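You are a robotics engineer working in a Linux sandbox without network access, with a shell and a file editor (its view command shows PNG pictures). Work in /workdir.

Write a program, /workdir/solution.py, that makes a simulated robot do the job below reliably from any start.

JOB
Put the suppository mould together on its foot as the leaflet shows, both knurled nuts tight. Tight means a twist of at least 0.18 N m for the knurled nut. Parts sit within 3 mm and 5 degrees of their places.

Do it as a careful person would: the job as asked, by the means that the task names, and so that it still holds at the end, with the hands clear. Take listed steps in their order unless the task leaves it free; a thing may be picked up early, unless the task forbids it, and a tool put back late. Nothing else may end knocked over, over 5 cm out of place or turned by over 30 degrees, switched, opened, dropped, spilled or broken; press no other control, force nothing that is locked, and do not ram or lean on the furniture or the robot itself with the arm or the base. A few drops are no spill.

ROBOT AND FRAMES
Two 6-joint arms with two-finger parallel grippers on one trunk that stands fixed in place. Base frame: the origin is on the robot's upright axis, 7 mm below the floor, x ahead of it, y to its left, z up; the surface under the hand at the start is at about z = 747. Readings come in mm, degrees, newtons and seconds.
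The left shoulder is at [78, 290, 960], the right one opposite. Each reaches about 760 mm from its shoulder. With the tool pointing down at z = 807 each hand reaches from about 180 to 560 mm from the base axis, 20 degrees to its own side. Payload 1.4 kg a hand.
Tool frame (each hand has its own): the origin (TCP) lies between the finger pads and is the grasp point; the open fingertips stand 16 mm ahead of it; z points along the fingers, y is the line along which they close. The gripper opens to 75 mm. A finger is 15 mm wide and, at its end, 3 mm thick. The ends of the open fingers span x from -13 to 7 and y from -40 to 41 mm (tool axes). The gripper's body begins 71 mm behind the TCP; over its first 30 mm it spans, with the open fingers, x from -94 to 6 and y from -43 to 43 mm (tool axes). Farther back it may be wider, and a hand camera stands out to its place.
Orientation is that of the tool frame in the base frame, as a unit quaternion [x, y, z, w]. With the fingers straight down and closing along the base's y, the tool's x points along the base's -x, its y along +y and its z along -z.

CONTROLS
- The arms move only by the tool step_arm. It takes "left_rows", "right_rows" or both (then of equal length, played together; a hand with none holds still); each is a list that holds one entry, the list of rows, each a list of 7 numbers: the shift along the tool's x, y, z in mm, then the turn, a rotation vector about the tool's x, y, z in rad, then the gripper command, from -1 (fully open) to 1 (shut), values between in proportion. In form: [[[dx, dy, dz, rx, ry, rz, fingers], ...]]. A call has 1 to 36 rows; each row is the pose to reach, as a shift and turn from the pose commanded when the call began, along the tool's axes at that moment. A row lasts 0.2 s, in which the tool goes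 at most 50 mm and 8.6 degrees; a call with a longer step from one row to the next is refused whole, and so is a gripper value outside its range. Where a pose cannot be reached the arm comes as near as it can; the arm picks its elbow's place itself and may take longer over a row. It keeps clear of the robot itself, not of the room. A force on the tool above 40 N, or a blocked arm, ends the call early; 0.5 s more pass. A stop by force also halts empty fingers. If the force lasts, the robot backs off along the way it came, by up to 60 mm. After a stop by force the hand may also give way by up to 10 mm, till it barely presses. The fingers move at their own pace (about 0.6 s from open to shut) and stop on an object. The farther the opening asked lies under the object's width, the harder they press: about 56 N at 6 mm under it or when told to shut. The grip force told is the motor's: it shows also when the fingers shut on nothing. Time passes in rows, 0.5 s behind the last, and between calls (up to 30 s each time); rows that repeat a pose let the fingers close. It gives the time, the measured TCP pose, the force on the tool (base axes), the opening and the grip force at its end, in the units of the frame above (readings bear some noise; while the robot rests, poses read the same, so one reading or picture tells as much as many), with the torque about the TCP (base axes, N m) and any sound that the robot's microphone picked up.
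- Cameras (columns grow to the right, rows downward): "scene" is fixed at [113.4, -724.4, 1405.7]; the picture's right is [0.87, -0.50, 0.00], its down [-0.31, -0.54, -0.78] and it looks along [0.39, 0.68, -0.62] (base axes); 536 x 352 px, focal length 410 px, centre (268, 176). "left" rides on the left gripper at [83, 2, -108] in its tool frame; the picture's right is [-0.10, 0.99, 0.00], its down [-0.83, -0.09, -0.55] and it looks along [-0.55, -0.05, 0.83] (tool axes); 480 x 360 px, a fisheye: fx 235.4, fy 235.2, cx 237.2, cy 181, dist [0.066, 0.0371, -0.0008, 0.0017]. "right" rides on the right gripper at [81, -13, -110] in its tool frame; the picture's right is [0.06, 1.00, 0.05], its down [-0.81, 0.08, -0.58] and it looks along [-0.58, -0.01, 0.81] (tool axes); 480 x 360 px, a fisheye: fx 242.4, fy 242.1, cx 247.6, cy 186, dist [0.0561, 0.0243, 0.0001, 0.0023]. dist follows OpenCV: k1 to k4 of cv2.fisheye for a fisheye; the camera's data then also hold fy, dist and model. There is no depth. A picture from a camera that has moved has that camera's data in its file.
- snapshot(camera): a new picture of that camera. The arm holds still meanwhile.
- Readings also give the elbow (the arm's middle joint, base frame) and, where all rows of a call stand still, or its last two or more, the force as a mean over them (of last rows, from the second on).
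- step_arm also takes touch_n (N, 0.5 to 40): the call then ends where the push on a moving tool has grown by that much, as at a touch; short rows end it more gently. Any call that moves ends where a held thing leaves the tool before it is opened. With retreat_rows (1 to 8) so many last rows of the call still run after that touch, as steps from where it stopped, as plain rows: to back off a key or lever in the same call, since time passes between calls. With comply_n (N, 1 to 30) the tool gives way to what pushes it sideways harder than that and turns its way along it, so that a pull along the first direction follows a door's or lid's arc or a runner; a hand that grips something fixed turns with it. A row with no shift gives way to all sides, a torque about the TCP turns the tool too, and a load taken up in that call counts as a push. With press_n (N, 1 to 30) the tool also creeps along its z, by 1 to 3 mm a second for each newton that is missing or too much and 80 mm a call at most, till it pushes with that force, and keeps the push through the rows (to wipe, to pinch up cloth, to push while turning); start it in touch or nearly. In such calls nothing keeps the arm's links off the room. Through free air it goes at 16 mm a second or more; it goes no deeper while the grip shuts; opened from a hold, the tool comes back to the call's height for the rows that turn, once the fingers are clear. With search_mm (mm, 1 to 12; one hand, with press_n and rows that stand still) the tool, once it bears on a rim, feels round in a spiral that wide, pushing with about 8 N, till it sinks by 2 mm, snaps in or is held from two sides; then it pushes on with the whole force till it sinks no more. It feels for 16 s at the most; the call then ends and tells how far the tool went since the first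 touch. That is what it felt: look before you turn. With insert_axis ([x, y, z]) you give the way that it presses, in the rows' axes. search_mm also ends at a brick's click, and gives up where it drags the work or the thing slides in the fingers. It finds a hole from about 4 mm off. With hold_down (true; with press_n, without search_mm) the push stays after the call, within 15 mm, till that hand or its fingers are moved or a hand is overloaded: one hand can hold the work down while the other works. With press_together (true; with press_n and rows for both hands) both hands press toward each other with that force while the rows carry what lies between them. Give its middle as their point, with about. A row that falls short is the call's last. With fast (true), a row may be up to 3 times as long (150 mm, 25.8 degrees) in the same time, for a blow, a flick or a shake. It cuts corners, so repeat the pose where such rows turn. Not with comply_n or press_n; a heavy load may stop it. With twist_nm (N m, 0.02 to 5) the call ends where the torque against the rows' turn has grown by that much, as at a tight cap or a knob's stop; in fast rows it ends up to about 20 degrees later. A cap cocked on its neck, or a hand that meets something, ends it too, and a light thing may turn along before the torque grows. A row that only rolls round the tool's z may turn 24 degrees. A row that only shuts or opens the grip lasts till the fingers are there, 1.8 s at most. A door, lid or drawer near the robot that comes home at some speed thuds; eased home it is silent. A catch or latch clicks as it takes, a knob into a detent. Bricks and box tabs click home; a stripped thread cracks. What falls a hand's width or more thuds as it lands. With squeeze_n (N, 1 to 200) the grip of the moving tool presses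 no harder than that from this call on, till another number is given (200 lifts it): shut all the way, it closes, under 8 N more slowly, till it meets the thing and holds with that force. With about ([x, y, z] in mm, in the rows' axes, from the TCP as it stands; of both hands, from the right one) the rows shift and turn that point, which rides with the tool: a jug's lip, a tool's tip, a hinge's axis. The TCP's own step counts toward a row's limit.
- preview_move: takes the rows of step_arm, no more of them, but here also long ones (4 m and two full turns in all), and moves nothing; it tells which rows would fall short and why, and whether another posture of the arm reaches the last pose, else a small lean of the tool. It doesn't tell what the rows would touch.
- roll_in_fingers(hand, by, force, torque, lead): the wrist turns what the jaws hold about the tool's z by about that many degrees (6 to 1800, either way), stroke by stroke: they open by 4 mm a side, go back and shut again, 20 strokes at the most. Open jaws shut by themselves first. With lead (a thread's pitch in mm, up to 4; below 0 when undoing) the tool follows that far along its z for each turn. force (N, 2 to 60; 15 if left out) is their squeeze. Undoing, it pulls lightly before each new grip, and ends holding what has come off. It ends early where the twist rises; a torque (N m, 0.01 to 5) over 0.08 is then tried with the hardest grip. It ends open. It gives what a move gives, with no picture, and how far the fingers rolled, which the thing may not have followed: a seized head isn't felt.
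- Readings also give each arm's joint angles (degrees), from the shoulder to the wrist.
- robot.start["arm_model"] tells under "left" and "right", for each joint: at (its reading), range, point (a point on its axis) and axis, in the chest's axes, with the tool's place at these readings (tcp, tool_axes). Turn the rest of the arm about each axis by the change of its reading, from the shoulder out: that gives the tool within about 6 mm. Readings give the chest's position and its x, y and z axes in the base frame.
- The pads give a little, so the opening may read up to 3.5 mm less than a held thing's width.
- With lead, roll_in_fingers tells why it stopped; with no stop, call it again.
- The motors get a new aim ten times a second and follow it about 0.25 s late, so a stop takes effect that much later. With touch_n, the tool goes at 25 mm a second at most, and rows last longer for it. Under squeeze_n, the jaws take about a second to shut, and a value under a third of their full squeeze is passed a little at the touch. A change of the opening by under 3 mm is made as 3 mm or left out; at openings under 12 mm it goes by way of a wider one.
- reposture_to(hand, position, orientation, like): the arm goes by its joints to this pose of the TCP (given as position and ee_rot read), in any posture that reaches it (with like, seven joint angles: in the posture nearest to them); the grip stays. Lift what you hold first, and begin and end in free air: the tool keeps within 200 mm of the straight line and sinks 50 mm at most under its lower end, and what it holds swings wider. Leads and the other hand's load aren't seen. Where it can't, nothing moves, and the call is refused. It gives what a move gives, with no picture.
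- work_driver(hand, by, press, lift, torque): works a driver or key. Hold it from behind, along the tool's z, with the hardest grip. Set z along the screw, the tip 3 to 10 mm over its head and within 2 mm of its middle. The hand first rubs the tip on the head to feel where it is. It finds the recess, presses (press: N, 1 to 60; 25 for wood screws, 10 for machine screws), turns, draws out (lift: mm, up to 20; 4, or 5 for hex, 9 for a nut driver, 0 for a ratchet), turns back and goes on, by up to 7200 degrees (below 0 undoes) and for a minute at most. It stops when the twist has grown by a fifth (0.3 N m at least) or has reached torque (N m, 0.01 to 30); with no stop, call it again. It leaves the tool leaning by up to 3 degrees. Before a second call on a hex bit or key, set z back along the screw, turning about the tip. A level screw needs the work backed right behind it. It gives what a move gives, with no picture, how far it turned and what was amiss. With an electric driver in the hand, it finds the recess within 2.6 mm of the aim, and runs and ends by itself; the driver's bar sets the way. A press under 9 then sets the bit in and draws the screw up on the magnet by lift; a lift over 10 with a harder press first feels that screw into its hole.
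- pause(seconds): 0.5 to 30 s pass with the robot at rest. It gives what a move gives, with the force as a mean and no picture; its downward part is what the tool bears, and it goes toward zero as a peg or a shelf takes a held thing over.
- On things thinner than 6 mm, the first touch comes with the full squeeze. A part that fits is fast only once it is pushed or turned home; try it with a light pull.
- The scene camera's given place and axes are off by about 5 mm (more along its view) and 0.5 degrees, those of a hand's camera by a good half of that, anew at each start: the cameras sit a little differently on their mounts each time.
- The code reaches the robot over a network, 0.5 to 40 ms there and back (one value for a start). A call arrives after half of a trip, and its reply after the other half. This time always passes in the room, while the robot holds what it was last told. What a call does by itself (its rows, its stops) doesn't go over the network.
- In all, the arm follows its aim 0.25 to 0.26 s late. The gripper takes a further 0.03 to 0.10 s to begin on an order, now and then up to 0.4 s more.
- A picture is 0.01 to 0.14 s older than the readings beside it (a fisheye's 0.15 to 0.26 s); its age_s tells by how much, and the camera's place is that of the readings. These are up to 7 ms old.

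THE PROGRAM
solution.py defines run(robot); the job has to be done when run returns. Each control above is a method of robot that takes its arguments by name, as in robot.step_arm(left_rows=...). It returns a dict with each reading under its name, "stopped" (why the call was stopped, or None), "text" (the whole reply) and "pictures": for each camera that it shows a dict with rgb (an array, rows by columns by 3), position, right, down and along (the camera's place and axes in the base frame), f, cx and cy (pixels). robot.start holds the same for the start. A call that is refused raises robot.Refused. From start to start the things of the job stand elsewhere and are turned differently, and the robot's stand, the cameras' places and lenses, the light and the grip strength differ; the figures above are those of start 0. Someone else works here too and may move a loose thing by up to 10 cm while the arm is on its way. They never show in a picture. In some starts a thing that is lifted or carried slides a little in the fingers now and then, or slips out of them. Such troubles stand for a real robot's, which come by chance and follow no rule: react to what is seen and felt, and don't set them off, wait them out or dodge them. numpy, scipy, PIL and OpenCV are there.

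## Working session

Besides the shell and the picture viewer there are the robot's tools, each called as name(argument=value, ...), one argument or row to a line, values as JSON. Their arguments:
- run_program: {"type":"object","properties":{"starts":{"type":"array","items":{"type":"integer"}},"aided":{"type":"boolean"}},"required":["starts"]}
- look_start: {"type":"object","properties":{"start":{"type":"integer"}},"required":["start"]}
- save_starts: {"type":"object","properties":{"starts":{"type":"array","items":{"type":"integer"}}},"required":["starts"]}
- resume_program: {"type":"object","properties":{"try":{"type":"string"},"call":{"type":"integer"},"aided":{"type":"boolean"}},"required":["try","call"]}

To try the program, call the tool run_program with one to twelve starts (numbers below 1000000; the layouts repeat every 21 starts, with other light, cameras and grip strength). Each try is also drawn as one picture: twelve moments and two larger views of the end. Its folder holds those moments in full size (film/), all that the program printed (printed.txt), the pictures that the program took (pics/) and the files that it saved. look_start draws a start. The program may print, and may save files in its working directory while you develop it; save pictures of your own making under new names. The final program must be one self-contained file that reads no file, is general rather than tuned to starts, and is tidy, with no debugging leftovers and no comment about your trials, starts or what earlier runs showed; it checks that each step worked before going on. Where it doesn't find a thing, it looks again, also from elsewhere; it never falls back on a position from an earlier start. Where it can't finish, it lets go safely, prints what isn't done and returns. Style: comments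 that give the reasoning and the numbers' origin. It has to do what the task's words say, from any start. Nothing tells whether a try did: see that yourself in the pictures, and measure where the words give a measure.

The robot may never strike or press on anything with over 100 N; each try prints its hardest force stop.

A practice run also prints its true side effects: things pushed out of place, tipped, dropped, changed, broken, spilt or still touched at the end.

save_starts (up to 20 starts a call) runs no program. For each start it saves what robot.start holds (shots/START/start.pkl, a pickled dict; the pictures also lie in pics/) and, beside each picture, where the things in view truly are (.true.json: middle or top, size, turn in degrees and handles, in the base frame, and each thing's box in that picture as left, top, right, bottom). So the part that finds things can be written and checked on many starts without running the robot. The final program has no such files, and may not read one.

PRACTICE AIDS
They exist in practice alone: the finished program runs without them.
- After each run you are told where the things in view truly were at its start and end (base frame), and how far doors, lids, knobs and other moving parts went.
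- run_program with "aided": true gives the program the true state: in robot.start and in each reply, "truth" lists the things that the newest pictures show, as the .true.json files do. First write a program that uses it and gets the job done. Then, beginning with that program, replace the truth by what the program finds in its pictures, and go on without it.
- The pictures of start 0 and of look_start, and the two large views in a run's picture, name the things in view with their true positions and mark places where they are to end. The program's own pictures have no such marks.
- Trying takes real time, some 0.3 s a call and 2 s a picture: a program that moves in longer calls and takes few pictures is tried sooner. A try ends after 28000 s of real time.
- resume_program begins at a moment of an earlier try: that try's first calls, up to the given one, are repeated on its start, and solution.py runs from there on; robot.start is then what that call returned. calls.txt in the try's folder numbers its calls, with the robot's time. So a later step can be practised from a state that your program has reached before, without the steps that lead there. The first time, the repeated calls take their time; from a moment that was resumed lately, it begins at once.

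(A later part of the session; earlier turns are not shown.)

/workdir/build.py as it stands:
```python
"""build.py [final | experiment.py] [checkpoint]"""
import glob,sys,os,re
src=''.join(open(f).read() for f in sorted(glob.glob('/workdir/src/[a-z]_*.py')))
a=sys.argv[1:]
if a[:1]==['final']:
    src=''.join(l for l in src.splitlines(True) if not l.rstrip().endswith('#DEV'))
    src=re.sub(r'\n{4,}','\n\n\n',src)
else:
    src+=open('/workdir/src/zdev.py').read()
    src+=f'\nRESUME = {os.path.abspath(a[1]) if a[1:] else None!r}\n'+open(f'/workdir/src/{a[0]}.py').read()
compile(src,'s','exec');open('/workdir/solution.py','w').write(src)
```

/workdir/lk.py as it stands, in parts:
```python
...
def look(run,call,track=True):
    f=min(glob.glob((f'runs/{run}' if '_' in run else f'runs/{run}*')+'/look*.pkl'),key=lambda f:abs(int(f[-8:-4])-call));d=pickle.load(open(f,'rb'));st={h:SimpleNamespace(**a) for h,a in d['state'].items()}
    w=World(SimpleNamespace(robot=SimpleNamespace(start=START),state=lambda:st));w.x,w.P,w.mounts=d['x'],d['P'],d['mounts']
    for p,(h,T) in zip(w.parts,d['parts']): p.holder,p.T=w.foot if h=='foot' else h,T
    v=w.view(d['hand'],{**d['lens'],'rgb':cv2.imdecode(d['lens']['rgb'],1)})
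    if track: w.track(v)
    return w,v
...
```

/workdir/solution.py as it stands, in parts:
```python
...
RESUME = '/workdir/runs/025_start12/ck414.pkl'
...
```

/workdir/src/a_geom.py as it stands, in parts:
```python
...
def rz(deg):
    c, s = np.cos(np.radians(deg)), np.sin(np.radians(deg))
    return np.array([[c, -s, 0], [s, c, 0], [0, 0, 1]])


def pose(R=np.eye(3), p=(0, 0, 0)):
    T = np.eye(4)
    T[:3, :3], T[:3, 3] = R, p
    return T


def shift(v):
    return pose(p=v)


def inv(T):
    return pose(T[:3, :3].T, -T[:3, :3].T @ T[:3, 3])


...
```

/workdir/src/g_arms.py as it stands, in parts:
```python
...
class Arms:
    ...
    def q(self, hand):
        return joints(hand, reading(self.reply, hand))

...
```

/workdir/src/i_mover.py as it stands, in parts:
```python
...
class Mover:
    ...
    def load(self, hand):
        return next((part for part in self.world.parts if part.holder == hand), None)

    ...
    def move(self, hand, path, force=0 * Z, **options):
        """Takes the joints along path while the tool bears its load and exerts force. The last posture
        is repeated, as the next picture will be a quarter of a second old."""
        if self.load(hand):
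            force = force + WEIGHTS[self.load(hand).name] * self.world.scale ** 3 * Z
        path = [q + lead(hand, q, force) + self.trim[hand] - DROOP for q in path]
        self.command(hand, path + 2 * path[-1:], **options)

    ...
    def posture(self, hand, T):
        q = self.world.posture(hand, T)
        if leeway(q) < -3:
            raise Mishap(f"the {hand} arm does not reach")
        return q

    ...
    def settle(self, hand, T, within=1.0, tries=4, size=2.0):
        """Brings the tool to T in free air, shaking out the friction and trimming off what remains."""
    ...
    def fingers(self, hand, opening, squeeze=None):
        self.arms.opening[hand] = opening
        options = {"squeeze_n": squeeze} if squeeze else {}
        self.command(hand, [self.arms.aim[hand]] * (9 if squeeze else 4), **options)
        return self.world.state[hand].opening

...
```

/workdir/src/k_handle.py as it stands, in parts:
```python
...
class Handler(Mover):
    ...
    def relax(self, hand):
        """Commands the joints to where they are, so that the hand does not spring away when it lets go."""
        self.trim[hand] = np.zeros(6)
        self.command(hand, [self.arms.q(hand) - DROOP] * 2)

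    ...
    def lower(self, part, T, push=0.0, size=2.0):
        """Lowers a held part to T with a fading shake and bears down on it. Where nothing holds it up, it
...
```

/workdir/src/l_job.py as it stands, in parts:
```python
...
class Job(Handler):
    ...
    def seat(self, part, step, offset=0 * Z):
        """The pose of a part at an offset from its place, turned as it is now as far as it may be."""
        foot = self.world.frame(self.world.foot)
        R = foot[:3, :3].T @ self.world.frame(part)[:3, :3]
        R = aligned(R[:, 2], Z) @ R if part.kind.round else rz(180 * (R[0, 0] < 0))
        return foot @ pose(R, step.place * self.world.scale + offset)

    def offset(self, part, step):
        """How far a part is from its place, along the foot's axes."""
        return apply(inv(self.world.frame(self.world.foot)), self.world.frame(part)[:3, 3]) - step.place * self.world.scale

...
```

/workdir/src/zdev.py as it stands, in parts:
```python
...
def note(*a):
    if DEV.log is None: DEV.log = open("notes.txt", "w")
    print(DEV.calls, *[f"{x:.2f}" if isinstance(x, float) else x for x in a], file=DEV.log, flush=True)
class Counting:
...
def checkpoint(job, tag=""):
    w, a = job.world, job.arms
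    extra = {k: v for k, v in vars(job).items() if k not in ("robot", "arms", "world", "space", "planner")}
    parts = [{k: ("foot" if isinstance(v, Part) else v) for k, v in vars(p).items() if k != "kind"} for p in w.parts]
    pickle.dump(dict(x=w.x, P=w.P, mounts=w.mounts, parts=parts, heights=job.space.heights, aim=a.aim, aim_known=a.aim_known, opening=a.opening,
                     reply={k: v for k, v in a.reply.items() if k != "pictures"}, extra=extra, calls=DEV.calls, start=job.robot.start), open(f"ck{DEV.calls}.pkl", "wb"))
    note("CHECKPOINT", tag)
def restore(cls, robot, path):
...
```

```bash
cd /workdir && cat runs/026*/notes.txt
```

```text
416 TELL 0 off [-1.11 -0.11  8.53] q6 -58.60 F [-3.1, -0.8, 1.8] M [0.11, 0.31, 0.03] open 25.90 None [[[493.0, -270.0, 831.0], 52.0, 0, [816.0, 845.0]]]
418 TELL 1 off [-0.48 -0.07  8.75] q6 -30.52 F [-4.0, -2.7, -0.6] M [-0.05, -0.13, 0.04] open 25.90 None [[[493.0, -270.0, 830.0], 21.0, 0, [816.0, 845.0]]]
420 TELL 2 off [-0.71 -0.55  8.6 ] q6 -3.51 F [-0.8, -0.4, 1.8] M [-0.02, 0.02, 0.04] open 25.90 None [[[493.0, -270.0, 830.0], -9.0, 0, [816.0, 845.0]]]
422 TELL 3 off [-0.79 -0.82  8.6 ] q6 23.75 F [3.7, 0.2, 3.8] M [-0.03, -0.02, 0.12] open 25.90 None [[[493.0, -270.0, 830.0], -39.0, 0, [816.0, 845.0]]]
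424 TELL 4 off [-0.74 -1.04  8.34] q6 51.37 F [3.7, -0.2, 4.3] M [0.14, 0.13, 0.05] open 25.90 None [[[493.0, -270.0, 830.0], -68.0, 0, [816.0, 845.0]]]
426 TELL 5 off [-0.94 -1.18  8.09] q6 79.96 F [2.4, -0.6, 5.2] M [-0.08, -0.01, 0.06] open 25.90 None [[[493.0, -270.0, 830.0], -98.0, 0, [816.0, 844.0]]]
429 TELL open off [-0.34 -0.96  8.39] q6 80.04 F [-0.5, 0.0, -0.3] M [0.01, -0.01, -0.02] open 40.00 None [[[493.0, -270.0, 830.0], -98.0, 0, [816.0, 844.0]]]
431 TELL up off [-0.14 -2.12 35.43] q6 80.00 F [-0.5, -0.5, -0.6] M [0.03, -0.03, 0.02] open 40.00 None [[[493.0, -270.0, 830.0], -98.0, 0, [816.0, 844.0]]]
432   look r pour:0.87/0.5/2.0 !nut:0.03/1.0/0.0 guid:0.99/0.6/1.9
```

```bash
cd /workdir && cat > src/x6.py <<'E'
def run(robot):
    robot = Counting(robot)
    job = restore(Job, robot, RESUME); w = job.world
    hand = "right"; part = job.load(hand); step = next(s for s in job.steps if not s.done)
    mouth = step.mouth * w.scale
    def tell(tag):
        r = robot.snapshot(camera=hand)
        t = [t for t in r.get("truth", []) if "nut" in t["name"] and t["centre"][2] > 790 or "foot" in t["name"]]
        a = job.arms.reply
        note("TELL", tag, "off", job.offset(part, step), "q6", job.arms.q(hand)[5], "lag", (job.arms.aim[hand] - job.arms.q(hand))[5], "F", a[hand + "_ft_force"], "M", a[hand + "_wrist_torque"][2], "open", a[hand + "_opening"], a["stopped"], [(u["yaw"], u["foot_top_z"][0]) for u in t], a.get("sound"))
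    S = job.seat(part, step, mouth * Z)
    def turn(a0, a1, push=2):
        job.move(hand, [job.posture(hand, S @ pose(rz(-a)) @ inv(part.T)) for a in np.linspace(a0, a1, 2 + int(abs(a1 - a0) / 8))], -push * Z)
    for k in range(13):
        turn(0, 180); tell(k)
        S = shift(-.62 * Z) @ S
        job.relax(hand); job.fingers(hand, 44)
        turn(180, 0, 0); job.fingers(hand, 0)
    checkpoint(job)
    for a in range(0, 180, 15):
        turn(a, a + 15); tell(a)
E
python3 build.py x6 runs/025_start12/ck414.pkl
```

```text
(no output)
```

resume_program(
  try="025_start12",
  call=414,
  aided=true,
)

```text
start 12: the program ran to its end; ended at 1475 s after 102 calls; force stops 0; side effects: sm nut1 is still touched; picture: runs/027_start12/film.png
truly, at the start (base frame, mm): tip plate middle [353.0, 78.0, 756.0], turned -83.0 degrees; barrel plate middle [563.0, -298.0, 758.0], turned 5.0 degrees; pouring frame middle [498.0, 152.0, 754.0], turned 173.0 degrees; guide pin middle [510.0, 254.0, 755.0], turned -18.0 degrees; guide pin middle [437.0, -142.0, 755.0], turned 52.0 degrees; dust lid middle [438.0, -403.0, 762.0], turned 6.0 degrees; knurled nut middle [420.0, -179.0, 763.0], turned -170.0 degrees; knurled nut middle [344.0, -170.0, 763.0], turned -20.0 degrees; pin block middle [437.0, -3.0, 766.0], turned -79.0 degrees; mould foot middle [563.0, -134.0, 782.0], turned -90.0 degrees
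truly, at the end (base frame, mm): tip plate middle [484.0, -193.0, 773.0], turned -83.0 degrees; barrel plate middle [483.0, -193.0, 788.0], turned 97.0 degrees; pouring frame middle [483.0, -193.0, 802.0], turned 97.0 degrees; guide pin middle [490.0, -246.0, 795.0], turned 57.0 degrees; guide pin middle [477.0, -139.0, 795.0], turned -10.0 degrees; dust lid middle [438.0, -403.0, 762.0], turned 6.0 degrees; knurled nut middle [266.0, 2.0, 763.0], turned -170.0 degrees; knurled nut middle [493.0, -270.0, 822.0], turned 83.0 degrees; mould foot middle [484.0, -193.0, 782.0], turned -83.0 degrees; pin block middle [437.0, -3.0, 766.0], turned -79.0 degrees; leaflet middle [749.0, -58.0, 872.0], turned -88.0 degrees
```

```bash
cd /workdir && cat runs/027*/notes.txt
```

```text
416 TELL 0 off [-0.43 -1.13  8.15] q6 80.17 lag 0.60 F [2.7, -1.4, 2.9] M 0.01 open 25.90 None [(-98.0, 816.0), (-83.0, 749.0)] None
422 TELL 1 off [ 2.48 -1.04  5.47] q6 80.24 lag 0.60 F [1.9, -0.9, 3.6] M 0.05 open 25.90 None [(83.0, 815.0), (-83.0, 749.0)] None
428 TELL 2 off [ 2.12 -0.87  4.18] q6 79.96 lag 0.89 F [1.1, 0.1, -0.3] M 0.02 open 25.90 None [(-96.0, 814.0), (-83.0, 749.0)] None
434 TELL 3 off [ 2.01 -0.97  3.76] q6 80.26 lag 0.59 F [2.3, -0.2, 0.1] M 0.03 open 25.90 None [(84.0, 814.0), (-83.0, 749.0)] None
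440 TELL 4 off [ 2.37 -0.87  3.58] q6 80.27 lag 0.57 F [3.6, -0.2, 2.6] M 0.07 open 25.90 None [(-96.0, 813.0), (-83.0, 749.0)] None
446 TELL 5 off [ 2.44 -1.08  2.86] q6 80.36 lag 0.49 F [5.4, -0.1, 1.6] M 0.06 open 25.90 None [(84.0, 813.0), (-83.0, 749.0)] None
452 TELL 6 off [ 1.66 -0.99  2.66] q6 80.25 lag 0.59 F [1.3, 0.8, -0.1] M 0.05 open 25.90 None [(-95.0, 812.0), (-83.0, 749.0)] None
458 TELL 7 off [ 2.56 -0.9   1.69] q6 80.30 lag 0.54 F [1.6, -1.9, 0.9] M 0.03 open 25.90 None [(85.0, 811.0), (-83.0, 749.0)] None
464 TELL 8 off [ 2.3  -1.09  1.34] q6 80.29 lag 0.55 F [3.0, 0.0, 1.3] M 0.06 open 25.90 None [(-95.0, 811.0), (-83.0, 749.0)] None
470 TELL 9 off [ 2.08 -0.83  0.34] q6 80.45 lag 0.39 F [2.9, -0.3, 1.1] M 0.02 open 25.90 None [(84.0, 810.0), (-83.0, 749.0)] None
476 TELL 10 off [ 2.31 -1.01 -0.26] q6 80.61 lag 0.23 F [0.9, 0.1, 0.2] M 0.03 open 25.90 None [(-96.0, 809.0), (-83.0, 749.0)] None
482 TELL 11 off [ 1.62 -1.38 -0.78] q6 80.48 lag 0.36 F [3.3, -0.7, 2.7] M 0.02 open 25.90 None [(83.0, 809.0), (-83.0, 749.0)] None
488 TELL 12 off [ 2.01 -1.06 -1.06] q6 80.33 lag 0.51 F [3.2, -0.9, 2.0] M 0.02 open 25.90 None [(-96.0, 808.0), (-83.0, 749.0)] None
492 CHECKPOINT 
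494 TELL 0 off [-1.62  0.43 -1.01] q6 -72.48 lag 0.63 F [-1.8, -0.2, -1.2] M 0.06 open 25.90 None [(-111.0, 808.0), (-83.0, 749.0)] None
496 TELL 15 off [-1.07  1.2  -1.2 ] q6 -58.31 lag 0.74 F [-4.7, -2.1, 0.7] M 0.02 open 25.90 None [(-126.0, 808.0), (-83.0, 749.0)] None
498 TELL 30 off [-1.08  1.72 -1.09] q6 -44.24 lag 0.65 F [-1.1, -0.9, -0.4] M 0.01 open 25.90 None [(-141.0, 808.0), (-83.0, 749.0)] None
500 TELL 45 off [-1.29  1.84 -1.25] q6 -30.67 lag 0.82 F [-3.9, -0.8, -0.4] M 0.03 open 25.90 None [(-156.0, 808.0), (-83.0, 749.0)] None
502 TELL 60 off [-0.46  1.6  -1.32] q6 -17.03 lag 0.78 F [-3.1, -1.3, 1.4] M 0.05 open 25.90 None [(-171.0, 808.0), (-83.0, 749.0)] None
504 TELL 75 off [-0.07  1.68 -1.06] q6 -3.28 lag 0.54 F [-1.4, -0.8, 0.2] M 0.01 open 25.90 None [(173.0, 808.0), (-83.0, 749.0)] None
506 TELL 90 off [ 0.34  1.21 -1.27] q6 9.82 lag 0.95 F [0.8, -0.6, 0.8] M 0.07 open 25.90 None [(159.0, 808.0), (-83.0, 749.0)] None
508 TELL 105 off [ 0.63  1.04 -1.08] q6 23.53 lag 0.82 F [2.4, -1.3, 1.4] M 0.03 open 25.90 None [(144.0, 808.0), (-83.0, 749.0)] None
510 TELL 120 off [ 1.2   0.76 -1.48] q6 37.58 lag 0.50 F [0.3, -1.1, 1.2] M 0.04 open 25.90 None [(128.0, 808.0), (-83.0, 749.0)] None
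512 TELL 135 off [ 1.52  0.09 -1.53] q6 51.52 lag 0.50 F [2.9, -0.6, 2.2] M 0.04 open 25.90 None [(113.0, 808.0), (-83.0, 749.0)] None
514 TELL 150 off [ 1.44 -0.34 -1.63] q6 65.51 lag 0.74 F [2.5, -0.9, 2.2] M 0.03 open 25.90 None [(98.0, 808.0), (-83.0, 749.0)] None
516 TELL 165 off [ 1.72 -1.03 -1.73] q6 80.22 lag 0.62 F [3.9, -1.9, 2.0] M 0.05 open 25.90 None [(83.0, 808.0), (-83.0, 749.0)] None
```

```bash
cd /workdir && python3 - <<'E'
s=open('src/x6.py').read()
s=s[:s.index("    for k in range(13)")]+'''    S = job.seat(part, step, -1 * Z)
    turn(0, 180); tell(0)
    for k in range(2):
        job.relax(hand); job.fingers(hand, 44)
        turn(180, 0, 0); job.fingers(hand, 0)
        checkpoint(job)
        for a in range(0, 180, 10):
            turn(a, a + 10); tell(a)
            if job.arms.reply[hand + "_wrist_torque"][2] > .3: print(job.arms.reply["text"][-100:])
'''
open('src/x6.py','w').write(s)
E
python3 build.py x6 runs/027_start12/ck492.pkl
```

```text
(no output)
```

resume_program(
  try="027_start12",
  call=492,
  aided=true,
)

```text
start 12: the program crashed; ended at 1516 s after 55 calls; force stops 0; side effects: the hand isn't clear of sm frame; picture: runs/028_start12/film.png
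truly, at the start (base frame, mm): tip plate middle [353.0, 78.0, 756.0], turned -83.0 degrees; barrel plate middle [563.0, -298.0, 758.0], turned 5.0 degrees; pouring frame middle [498.0, 152.0, 754.0], turned 173.0 degrees; guide pin middle [510.0, 254.0, 755.0], turned -18.0 degrees; guide pin middle [437.0, -142.0, 755.0], turned 52.0 degrees; dust lid middle [438.0, -403.0, 762.0], turned 6.0 degrees; knurled nut middle [420.0, -179.0, 763.0], turned -170.0 degrees; knurled nut middle [344.0, -170.0, 763.0], turned -20.0 degrees; pin block middle [437.0, -3.0, 766.0], turned -79.0 degrees; mould foot middle [563.0, -134.0, 782.0], turned -90.0 degrees
truly, at the end (base frame, mm): tip plate middle [484.0, -193.0, 773.0], turned -83.0 degrees; barrel plate middle [483.0, -193.0, 788.0], turned 97.0 degrees; pouring frame middle [483.0, -193.0, 802.0], turned 97.0 degrees; guide pin middle [489.0, -246.0, 795.0], turned 57.0 degrees; guide pin middle [477.0, -139.0, 795.0], turned -10.0 degrees; dust lid middle [438.0, -403.0, 762.0], turned 6.0 degrees; knurled nut middle [266.0, 2.0, 763.0], turned -170.0 degrees; knurled nut middle [493.0, -270.0, 822.0], turned -35.0 degrees; mould foot middle [484.0, -193.0, 782.0], turned -83.0 degrees; pin block middle [437.0, -3.0, 766.0], turned -79.0 degrees; leaflet middle [749.0, -58.0, 872.0], turned -88.0 degrees
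t position: [0.0, 0.1, 960.2]
chest axes: [[1.0, 0.0, 0.0001], [0.0, 1.0, 0.0], [-0.0001, 0.0, 1.0]]
0]
chest position: [0.1, 0.1, 960.2]
chest axes: [[1.0, 0.0, 0.0], [0.0, 1.0, 0.0], [0.0, 0.0, 1.0]]
0]
chest position: [0.1, 0.1, 960.2]
chest axes: [[1.0, 0.0, 0.0], [0.0, 1.0, 0.0], [0.0, 0.0, 1.0]]
0]
chest position: [0.1, 0.1, 960.2]
chest axes: [[1.0, 0.0, 0.0], [0.0, 1.0, 0.0], [0.0, 0.0, 1.0]]
0]
chest position: [0.1, 0.1, 960.2]
chest axes: [[1.0, 0.0, 0.0], [0.0, 1.0, 0.0], [0.0, 0.0, 1.0]]
t position: [0.0, 0.1, 960.2]
chest axes: [[1.0, 0.0, 0.0001], [0.0, 1.0, 0.0], [-0.0001, 0.0, 1.0]]
0]
chest position: [0.1, 0.1, 960.2]
chest axes: [[1.0, 0.0, 0.0], [0.0, 1.0, 0.0], [0.0, 0.0, 1.0]]
Traceback (most recent call last):
  File "solution.py", line 1763, in run
    turn(a, a + 10); tell(a)
    ~~~~^^^^^^^^^^^
  File "solution.py", line 1755, in turn
    job.move(hand, [job.posture(hand, S @ pose(rz(-a)) @ inv(part.T)) for a in np.linspace(a0, a1, 2 + int(abs(a1 - a0) / 8))], -push * Z)
    ~~~~~~~~^^^^^^^^^^^^^^^^^^^^^^^^^^^^^^^^^^^^^^^^^^^^^^^^^^^^^^^^^^^^^^^^^^^^^^^^^^^^^^^^^^^^^^^^^^^^^^^^^^^^^^^^^^^^^^^^^^^^^^^^^^^^^^
  File "solution.py", line 1131, in move
    self.command(hand, path + 2 * path[-1:], **options)
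    ~~~~~~~~~~~~^^^^^^^^^^^^^^^^^^^^^^^^^^^^^^^^^^^^^^^
  File "solution.py", line 1137, in command
    raise Mishap(f"the {hand} arm stopped: {stopped}")
<run_path>.Mishap: the right arm stopped: stopped in row 5 (right hand): the held thing left the tool; the commanded pose is now the measured one
```

```bash
cd /workdir && cat runs/028*/notes.txt
```

```text
494 TELL 0 off [ 1.63 -1.23 -1.75] q6 81.13 lag 0.34 F [2.8, -0.6, 2.3] M 0.07 open 25.90 None [(82.0, 808.0), (-83.0, 749.0)] None
498 CHECKPOINT 
500 TELL 0 off [-1.36  0.67 -1.92] q6 -76.90 lag 0.85 F [-3.6, -1.9, -0.4] M 0.07 open 25.90 None [(74.0, 808.0), (-83.0, 749.0)] None
502 TELL 10 off [-1.95  0.94 -1.8 ] q6 -67.53 lag 1.10 F [-3.2, -1.4, -0.3] M 0.02 open 25.90 None [(64.0, 807.0), (-83.0, 749.0)] None
504 TELL 20 off [-1.35  1.34 -1.75] q6 -57.47 lag 0.51 F [-3.2, -1.4, -0.3] M -0.01 open 25.90 None [(53.0, 807.0), (-83.0, 749.0)] None
506 TELL 30 off [-1.33  1.46 -1.81] q6 -48.68 lag 1.06 F [-2.4, -1.7, 0.2] M 0.05 open 25.90 None [(43.0, 807.0), (-83.0, 749.0)] None
508 TELL 40 off [-1.27  1.96 -1.79] q6 -39.00 lag 0.61 F [-3.2, -1.5, -0.3] M 0.06 open 25.90 None [(33.0, 807.0), (-83.0, 749.0)] None
510 TELL 50 off [-1.47  1.65 -1.88] q6 -30.23 lag 0.97 F [-0.8, -0.3, 1.9] M 0.02 open 25.90 None [(23.0, 807.0), (-83.0, 749.0)] None
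512 TELL 60 off [-0.68  2.07 -1.94] q6 -20.83 lag 0.65 F [-4.0, -1.2, 0.0] M 0.05 open 25.90 None [(13.0, 807.0), (-83.0, 749.0)] None
514 TELL 70 off [-0.66  2.11 -1.81] q6 -12.21 lag 1.05 F [-4.1, -1.9, -0.4] M 0.10 open 25.90 None [(3.0, 807.0), (-83.0, 749.0)] None
516 TELL 80 off [-0.42  2.16 -1.93] q6 -3.69 lag 1.54 F [-3.6, -0.5, 0.1] M 0.14 open 25.90 None [(-6.0, 807.0), (-83.0, 749.0)] None
518 TELL 90 off [ 0.12  1.62 -1.92] q6 4.81 lag 2.04 F [-2.3, -1.1, -1.2] M 0.23 open 25.90 None [(-16.0, 807.0), (-83.0, 749.0)] None
520 TELL 100 off [-0.01  1.07 -1.67] q6 12.73 lag 3.14 F [1.9, -0.7, 0.5] M 0.38 open 25.90 None [(-24.0, 807.0), (-83.0, 749.0)] None
522 TELL 110 off [ 0.1   0.56 -1.74] q6 20.85 lag 4.09 F [2.2, -1.2, -0.3] M 0.53 open 25.90 None [(-31.0, 807.0), (-83.0, 749.0)] None
524 TELL 120 off [ 1.09  1.42 -2.3 ] q6 30.76 lag 3.32 F [0.6, -0.6, 0.3] M 0.41 open 26.60 None [(-34.0, 807.0), (-83.0, 749.0)] None
526 TELL 130 off [ 1.6   1.53 -2.24] q6 41.98 lag 1.32 F [-2.1, -1.5, 2.4] M 0.16 open 26.30 None [(-34.0, 807.0), (-83.0, 749.0)] None
528 TELL 140 off [ 1.08 -0.16 -2.06] q6 49.51 lag 3.12 F [3.1, -1.7, 1.5] M 0.40 open 25.90 None [(-34.0, 807.0), (-83.0, 749.0)] None
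530 TELL 150 off [ 2.25  0.3  -2.16] q6 58.41 lag 3.67 F [0.1, 0.6, -1.5] M 0.51 open 26.60 None [(-35.0, 807.0), (-83.0, 749.0)] None
532 TELL 160 off [ 2.75 -0.48 -2.49] q6 70.24 lag 1.45 F [2.7, -1.1, 0.2] M 0.18 open 26.30 None [(-35.0, 807.0), (-83.0, 749.0)] None
534 TELL 170 off [ 1.28 -1.11 -2.5 ] q6 78.63 lag 2.85 F [1.2, -0.4, 0.8] M 0.40 open 25.90 None [(-35.0, 807.0), (-83.0, 749.0)] None
538 CHECKPOINT 
540 TELL 0 off [-0.89  0.4  -1.44] q6 -79.12 lag 3.06 F [-3.6, -1.5, 0.4] M 0.42 open 26.60 None [(-35.0, 807.0), (-83.0, 749.0)] None
542 TELL 10 off [ 0.34 -0.26 -1.46] q6 -67.58 lag 1.15 F [-0.7, -1.3, -0.5] M 0.04 open 26.30 None [(-35.0, 807.0), (-83.0, 749.0)] None
544 TELL 20 off [ 1.38 -0.94 -1.47] q6 -59.57 lag 2.60 F [-1.1, -1.3, 0.4] M 0.25 open 25.90 None [(-35.0, 807.0), (-83.0, 749.0)] None
546 TELL 30 off [ 4.36 -4.51 -1.41] q6 -48.24 lag 0.61 F [-0.5, 0.3, 0.5] M -0.03 open 24.10 None [(-35.0, 807.0), (-83.0, 749.0)] None
```

```bash
cd /workdir && cat > src/x7.py <<'E'
def run(robot):
    robot = Counting(robot)
    job = restore(Job, robot, RESUME); w = job.world
    hand = "right"; part = job.load(hand); step = next(s for s in job.steps if not s.done)
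    mouth = 8.8 * w.scale
    def tell(tag):
        r = robot.snapshot(camera=hand)
        t = [t for t in r.get("truth", []) if "nut" in t["name"] and t["centre"][2] > 790]
        a = job.arms.reply
        note("TELL", tag, "off", job.offset(part, step), "lag", (job.arms.aim[hand] - job.arms.q(hand))[5], "F", a[hand + "_ft_force"], "M", a[hand + "_wrist_torque"][2], a[hand + "_opening"], [(u["centre"], u["yaw"], u["tilt"]) for u in t])
    job.settle(hand, job.seat(part, step, (mouth + 15) * Z) @ inv(part.T)); job.look(hand)
    S0 = job.seat(part, step, mouth * Z)
    def turn(a0, a1, push=2):
        job.move(hand, [job.posture(hand, S @ pose(rz(-a)) @ inv(part.T)) for a in np.linspace(a0, a1, 2 + int(abs(a1 - a0) / 8))], -push * Z)
    for off in (5, 4, 3.2, 2.6, 2.0, 1.5, 1.0, 0):
        S = shift([-off * .7, off * .7, 7]) @ S0
        job.settle(hand, S @ inv(part.T))
        S = shift(-7 * Z) @ S
        for push in (0, 2): job.lower(part, S, push, 1.5); tell((off, push))
        turn(0, 180, 2); tell("turned")
        job.lower(part, S @ pose(rz(180)), -2.5, 1.0); tell("pulled")
        if job.offset(part, step)[2] < mouth + 4: break
        S = shift(7 * Z) @ S; turn(180, 0, 0)
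E
python3 build.py x7 runs/023_start12/ck396.pkl
```

```text
(no output)
```

resume_program(
  try="023_start12",
  call=396,
  aided=true,
)

```text
start 12: the program ran to its end; ended at 1537 s after 89 calls; force stops 0; side effects: sm nut1 is still touched; picture: runs/029_start12/film.png
truly, at the start (base frame, mm): tip plate middle [353.0, 78.0, 756.0], turned -83.0 degrees; barrel plate middle [563.0, -298.0, 758.0], turned 5.0 degrees; pouring frame middle [498.0, 152.0, 754.0], turned 173.0 degrees; guide pin middle [510.0, 254.0, 755.0], turned -18.0 degrees; guide pin middle [437.0, -142.0, 755.0], turned 52.0 degrees; dust lid middle [438.0, -403.0, 762.0], turned 6.0 degrees; knurled nut middle [420.0, -179.0, 763.0], turned -170.0 degrees; knurled nut middle [344.0, -170.0, 763.0], turned -20.0 degrees; pin block middle [437.0, -3.0, 766.0], turned -79.0 degrees; mould foot middle [563.0, -134.0, 782.0], turned -90.0 degrees
truly, at the end (base frame, mm): tip plate middle [483.0, -193.0, 773.0], turned -83.0 degrees; barrel plate middle [483.0, -193.0, 788.0], turned 97.0 degrees; pouring frame middle [483.0, -193.0, 802.0], turned 97.0 degrees; guide pin middle [489.0, -246.0, 795.0], turned 56.0 degrees; guide pin middle [477.0, -139.0, 795.0], turned -10.0 degrees; dust lid middle [438.0, -403.0, 762.0], turned 6.0 degrees; knurled nut middle [266.0, 2.0, 763.0], turned -170.0 degrees; knurled nut middle [492.0, -270.0, 830.0], turned -99.0 degrees; mould foot middle [483.0, -193.0, 782.0], turned -83.0 degrees; pin block middle [437.0, -3.0, 766.0], turned -79.0 degrees; leaflet middle [749.0, -58.0, 872.0], turned -88.0 degrees
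```

```bash
cd /workdir && grep TELL runs/029*/notes.txt
```

```text
404 TELL (5, 0) off [3.67 2.66 9.74] lag -0.16 F [0.7, 0.5, -0.3] M 0.02 26.30 [([489.0, -267.0, 831.0], 77.0, 0)]
406 TELL (5, 2) off [3.76 3.94 8.28] lag -0.15 F [-0.6, 0.1, -0.3] M 0.00 26.30 [([489.0, -267.0, 830.0], 77.0, 0)]
408 TELL turned off [3.04 0.18 7.47] lag 0.46 F [2.6, 0.3, 0.7] M 0.01 25.90 [([491.0, -267.0, 830.0], -101.0, 1)]
410 TELL pulled off [ 6.56 -0.68 13.48] lag 0.04 F [0.5, -0.4, -1.3] M 0.02 25.90 [([491.0, -264.0, 836.0], -102.0, 1)]
414 TELL (4, 0) off [ 3.03  0.65 10.44] lag 0.08 F [1.1, 0.3, -0.7] M -0.01 25.90 [([491.0, -266.0, 833.0], 78.0, 0)]
416 TELL (4, 2) off [4.08 3.95 7.65] lag -0.13 F [1.1, -0.5, 0.6] M 0.02 25.90 [([488.0, -266.0, 830.0], 78.0, 1)]
418 TELL turned off [4.33 0.24 5.2 ] lag 0.51 F [3.0, 0.6, 1.3] M 0.01 25.90 [([491.0, -266.0, 830.0], -100.0, 1)]
420 TELL pulled off [ 5.56 -1.22 12.79] lag 0.02 F [-1.2, 0.7, -1.2] M 0.00 25.90 [([492.0, -265.0, 837.0], -101.0, 1)]
427 TELL (3.2, 0) off [2.29 2.05 9.19] lag -0.12 F [0.8, 0.5, -1.4] M 0.01 25.90 [([490.0, -266.0, 834.0], 79.0, 1)]
429 TELL (3.2, 2) off [3.58 4.79 5.79] lag -0.02 F [1.0, 0.5, 0.0] M 0.02 25.90 [([487.0, -266.0, 830.0], 79.0, 1)]
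431 TELL turned off [4.76 1.92 4.55] lag 0.22 F [3.0, 0.1, 1.1] M 0.00 26.30 [([489.0, -265.0, 830.0], -100.0, 1)]
433 TELL pulled off [ 4.42 -2.05 13.76] lag -0.07 F [0.2, 0.4, -1.0] M -0.01 26.30 [([493.0, -266.0, 839.0], -100.0, 1)]
437 TELL (2.6, 0) off [ 1.99  1.54 10.97] lag -0.10 F [-1.7, -0.8, -0.3] M 0.01 26.30 [([491.0, -267.0, 837.0], 79.0, 1)]
439 TELL (2.6, 2) off [2.77 4.16 4.78] lag -0.26 F [1.5, 0.6, 0.3] M -0.02 26.30 [([488.0, -267.0, 830.0], 79.0, 1)]
441 TELL turned off [4.23 2.13 3.3 ] lag 0.49 F [3.8, 0.3, -0.1] M 0.02 26.30 [([489.0, -266.0, 830.0], -98.0, 2)]
443 TELL pulled off [ 4.14 -2.27 13.78] lag 0.03 F [0.5, -0.2, -0.9] M -0.02 26.30 [([493.0, -267.0, 841.0], -99.0, 2)]
448 TELL (2.0, 0) off [ 1.41 -0.11 12.15] lag -0.09 F [-2.1, -0.2, 0.0] M -0.01 26.30 [([492.0, -268.0, 839.0], 81.0, 1)]
450 TELL (2.0, 2) off [3.39 3.93 4.88] lag -0.14 F [0.0, -0.1, -0.7] M -0.01 26.30 [([489.0, -266.0, 832.0], 81.0, 2)]
452 TELL turned off [4.12 3.82 2.02] lag 0.22 F [1.9, -0.9, 0.8] M 0.01 25.90 [([488.0, -266.0, 830.0], -98.0, 2)]
454 TELL pulled off [ 3.93 -2.8  14.06] lag 0.02 F [1.5, -0.2, -0.9] M 0.00 25.90 [([494.0, -266.0, 842.0], -99.0, 2)]
458 TELL (1.5, 0) off [ 1.31  0.35 11.57] lag -0.17 F [1.2, -0.1, -0.7] M 0.02 25.90 [([492.0, -268.0, 839.0], 81.0, 2)]
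460 TELL (1.5, 2) off [3.16 3.65 6.16] lag -0.01 F [0.0, 0.4, -1.1] M 0.01 25.90 [([489.0, -266.0, 834.0], 81.0, 3)]
462 TELL turned off [3.62 3.68 2.53] lag 0.32 F [4.2, -1.2, -0.8] M 0.02 25.90 [([488.0, -267.0, 830.0], -98.0, 2)]
464 TELL pulled off [ 4.19 -2.68 14.38] lag -0.02 F [1.1, 0.2, -0.5] M 0.04 25.90 [([493.0, -266.0, 842.0], -99.0, 2)]
468 TELL (1.0, 0) off [ 1.17 -0.03 10.96] lag -0.13 F [-1.1, 0.8, -1.3] M -0.02 25.90 [([492.0, -268.0, 839.0], 81.0, 2)]
470 TELL (1.0, 2) off [1.73 3.67 4.89] lag -0.06 F [1.8, 0.0, -0.7] M 0.01 25.90 [([489.0, -268.0, 833.0], 81.0, 2)]
472 TELL turned off [4.08 3.42 1.49] lag 0.35 F [3.6, 0.1, 0.7] M 0.03 25.90 [([488.0, -266.0, 830.0], -98.0, 2)]
474 TELL pulled off [ 3.2  -3.93 14.76] lag -0.08 F [0.8, -0.5, -1.9] M -0.01 25.90 [([495.0, -267.0, 844.0], -99.0, 2)]
479 TELL (0, 0) off [ 0.03 -1.76 12.04] lag 0.01 F [0.5, 0.3, -0.5] M -0.01 25.90 [([494.0, -269.0, 841.0], 81.0, 2)]
481 TELL (0, 2) off [1.01 3.45 5.79] lag 0.13 F [0.0, 0.7, -1.8] M 0.00 25.90 [([489.0, -268.0, 835.0], 81.0, 3)]
483 TELL turned off [-0.53 -0.12  1.99] lag 0.68 F [1.5, -1.0, 0.4] M 0.02 25.90 [([492.0, -270.0, 830.0], -98.0, 0)]
485 TELL pulled off [-0.1  -0.34  3.02] lag -0.09 F [1.4, -0.2, -5.4] M 0.02 25.90 [([492.0, -270.0, 830.0], -99.0, 0)]
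```

```bash
cd /workdir && python3 - <<'E'
s=open('src/x7.py').read()
s=s[:s.index("    for off in")]+'''    for off in (3.2, 2.6, 2.0, 1.5, 1.0, 0):
        job.look(hand)
        S = shift([off * .7, off * .7, 0]) @ job.seat(part, step, (mouth + 7) * Z)
        job.settle(hand, S @ inv(part.T))
        S = shift(-7 * Z) @ S
        for push in (0, 1, 2): job.lower(part, S, push, 1.5); tell((off, push))
        for a in (0, 60, 120): turn(a, a + 60, 2); tell("turned")
        job.lower(part, S @ pose(rz(180)), -2.5, 1.0); tell("pulled")
        if job.offset(part, step)[2] < mouth + 3: break
        S = shift(7 * Z) @ S; turn(180, 0, 0)
'''
open('src/x7.py','w').write(s)
E
python3 build.py x7 runs/023_start12/ck396.pkl
```

```text
(no output)
```

resume_program(
  try="023_start12",
  call=396,
  aided=true,
)

```text
start 12: the program ran to its end; ended at 1263 s after 20 calls; force stops 0; side effects: sm nut1 is still touched; picture: runs/030_start12/film.png
truly, at the start (base frame, mm): tip plate middle [353.0, 78.0, 756.0], turned -83.0 degrees; barrel plate middle [563.0, -298.0, 758.0], turned 5.0 degrees; pouring frame middle [498.0, 152.0, 754.0], turned 173.0 degrees; guide pin middle [510.0, 254.0, 755.0], turned -18.0 degrees; guide pin middle [437.0, -142.0, 755.0], turned 52.0 degrees; dust lid middle [438.0, -403.0, 762.0], turned 6.0 degrees; knurled nut middle [420.0, -179.0, 763.0], turned -170.0 degrees; knurled nut middle [344.0, -170.0, 763.0], turned -20.0 degrees; pin block middle [437.0, -3.0, 766.0], turned -79.0 degrees; mould foot middle [563.0, -134.0, 782.0], turned -90.0 degrees
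truly, at the end (base frame, mm): tip plate middle [484.0, -193.0, 773.0], turned -83.0 degrees; barrel plate middle [483.0, -193.0, 788.0], turned 97.0 degrees; pouring frame middle [483.0, -193.0, 802.0], turned 97.0 degrees; guide pin middle [490.0, -246.0, 795.0], turned 56.0 degrees; guide pin middle [477.0, -139.0, 795.0], turned -10.0 degrees; dust lid middle [438.0, -403.0, 762.0], turned 6.0 degrees; knurled nut middle [266.0, 2.0, 763.0], turned -170.0 degrees; knurled nut middle [493.0, -270.0, 830.0], turned -99.0 degrees; mould foot middle [483.0, -193.0, 782.0], turned -83.0 degrees; pin block middle [437.0, -3.0, 766.0], turned -79.0 degrees; leaflet middle [749.0, -58.0, 872.0], turned -88.0 degrees
```

```bash
cd /workdir && grep -E "TELL|look" runs/030*/notes.txt
```

```text
399   look r nut:0.96/0.7/0.3
400   look r nut:0.97/0.7/0.2
404 TELL (3.2, 0) off [ 1.65 -2.19  9.16] lag -0.12 F [0.2, 1.1, -0.6] M -0.02 26.30 [([494.0, -268.0, 832.0], 77.0, 0)]
406 TELL (3.2, 1) off [ 0.47 -0.02  8.07] lag -0.13 F [-1.5, -0.3, -0.6] M -0.05 25.90 [([493.0, -270.0, 831.0], 78.0, 0)]
408 TELL (3.2, 2) off [0.69 0.12 7.77] lag -0.28 F [-2.4, -1.4, -0.8] M 0.01 25.90 [([493.0, -270.0, 831.0], 79.0, 0)]
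410 TELL turned off [-0.13  0.29  7.88] lag 0.71 F [-5.6, -1.6, -2.0] M 0.01 25.90 [([493.0, -270.0, 830.0], 21.0, 0)]
412 TELL turned off [ 1.05 -0.73  8.06] lag 0.92 F [4.9, -1.3, 3.4] M 0.07 25.90 [([493.0, -270.0, 830.0], -38.0, 0)]
414 TELL turned off [ 0.94 -0.95  7.38] lag 0.82 F [2.4, -1.3, 2.5] M 0.04 25.90 [([493.0, -270.0, 830.0], -98.0, 0)]
416 TELL pulled off [ 1.75 -1.21  8.15] lag 0.15 F [0.0, -0.1, -3.4] M -0.03 25.90 [([493.0, -270.0, 830.0], -99.0, 0)]
```

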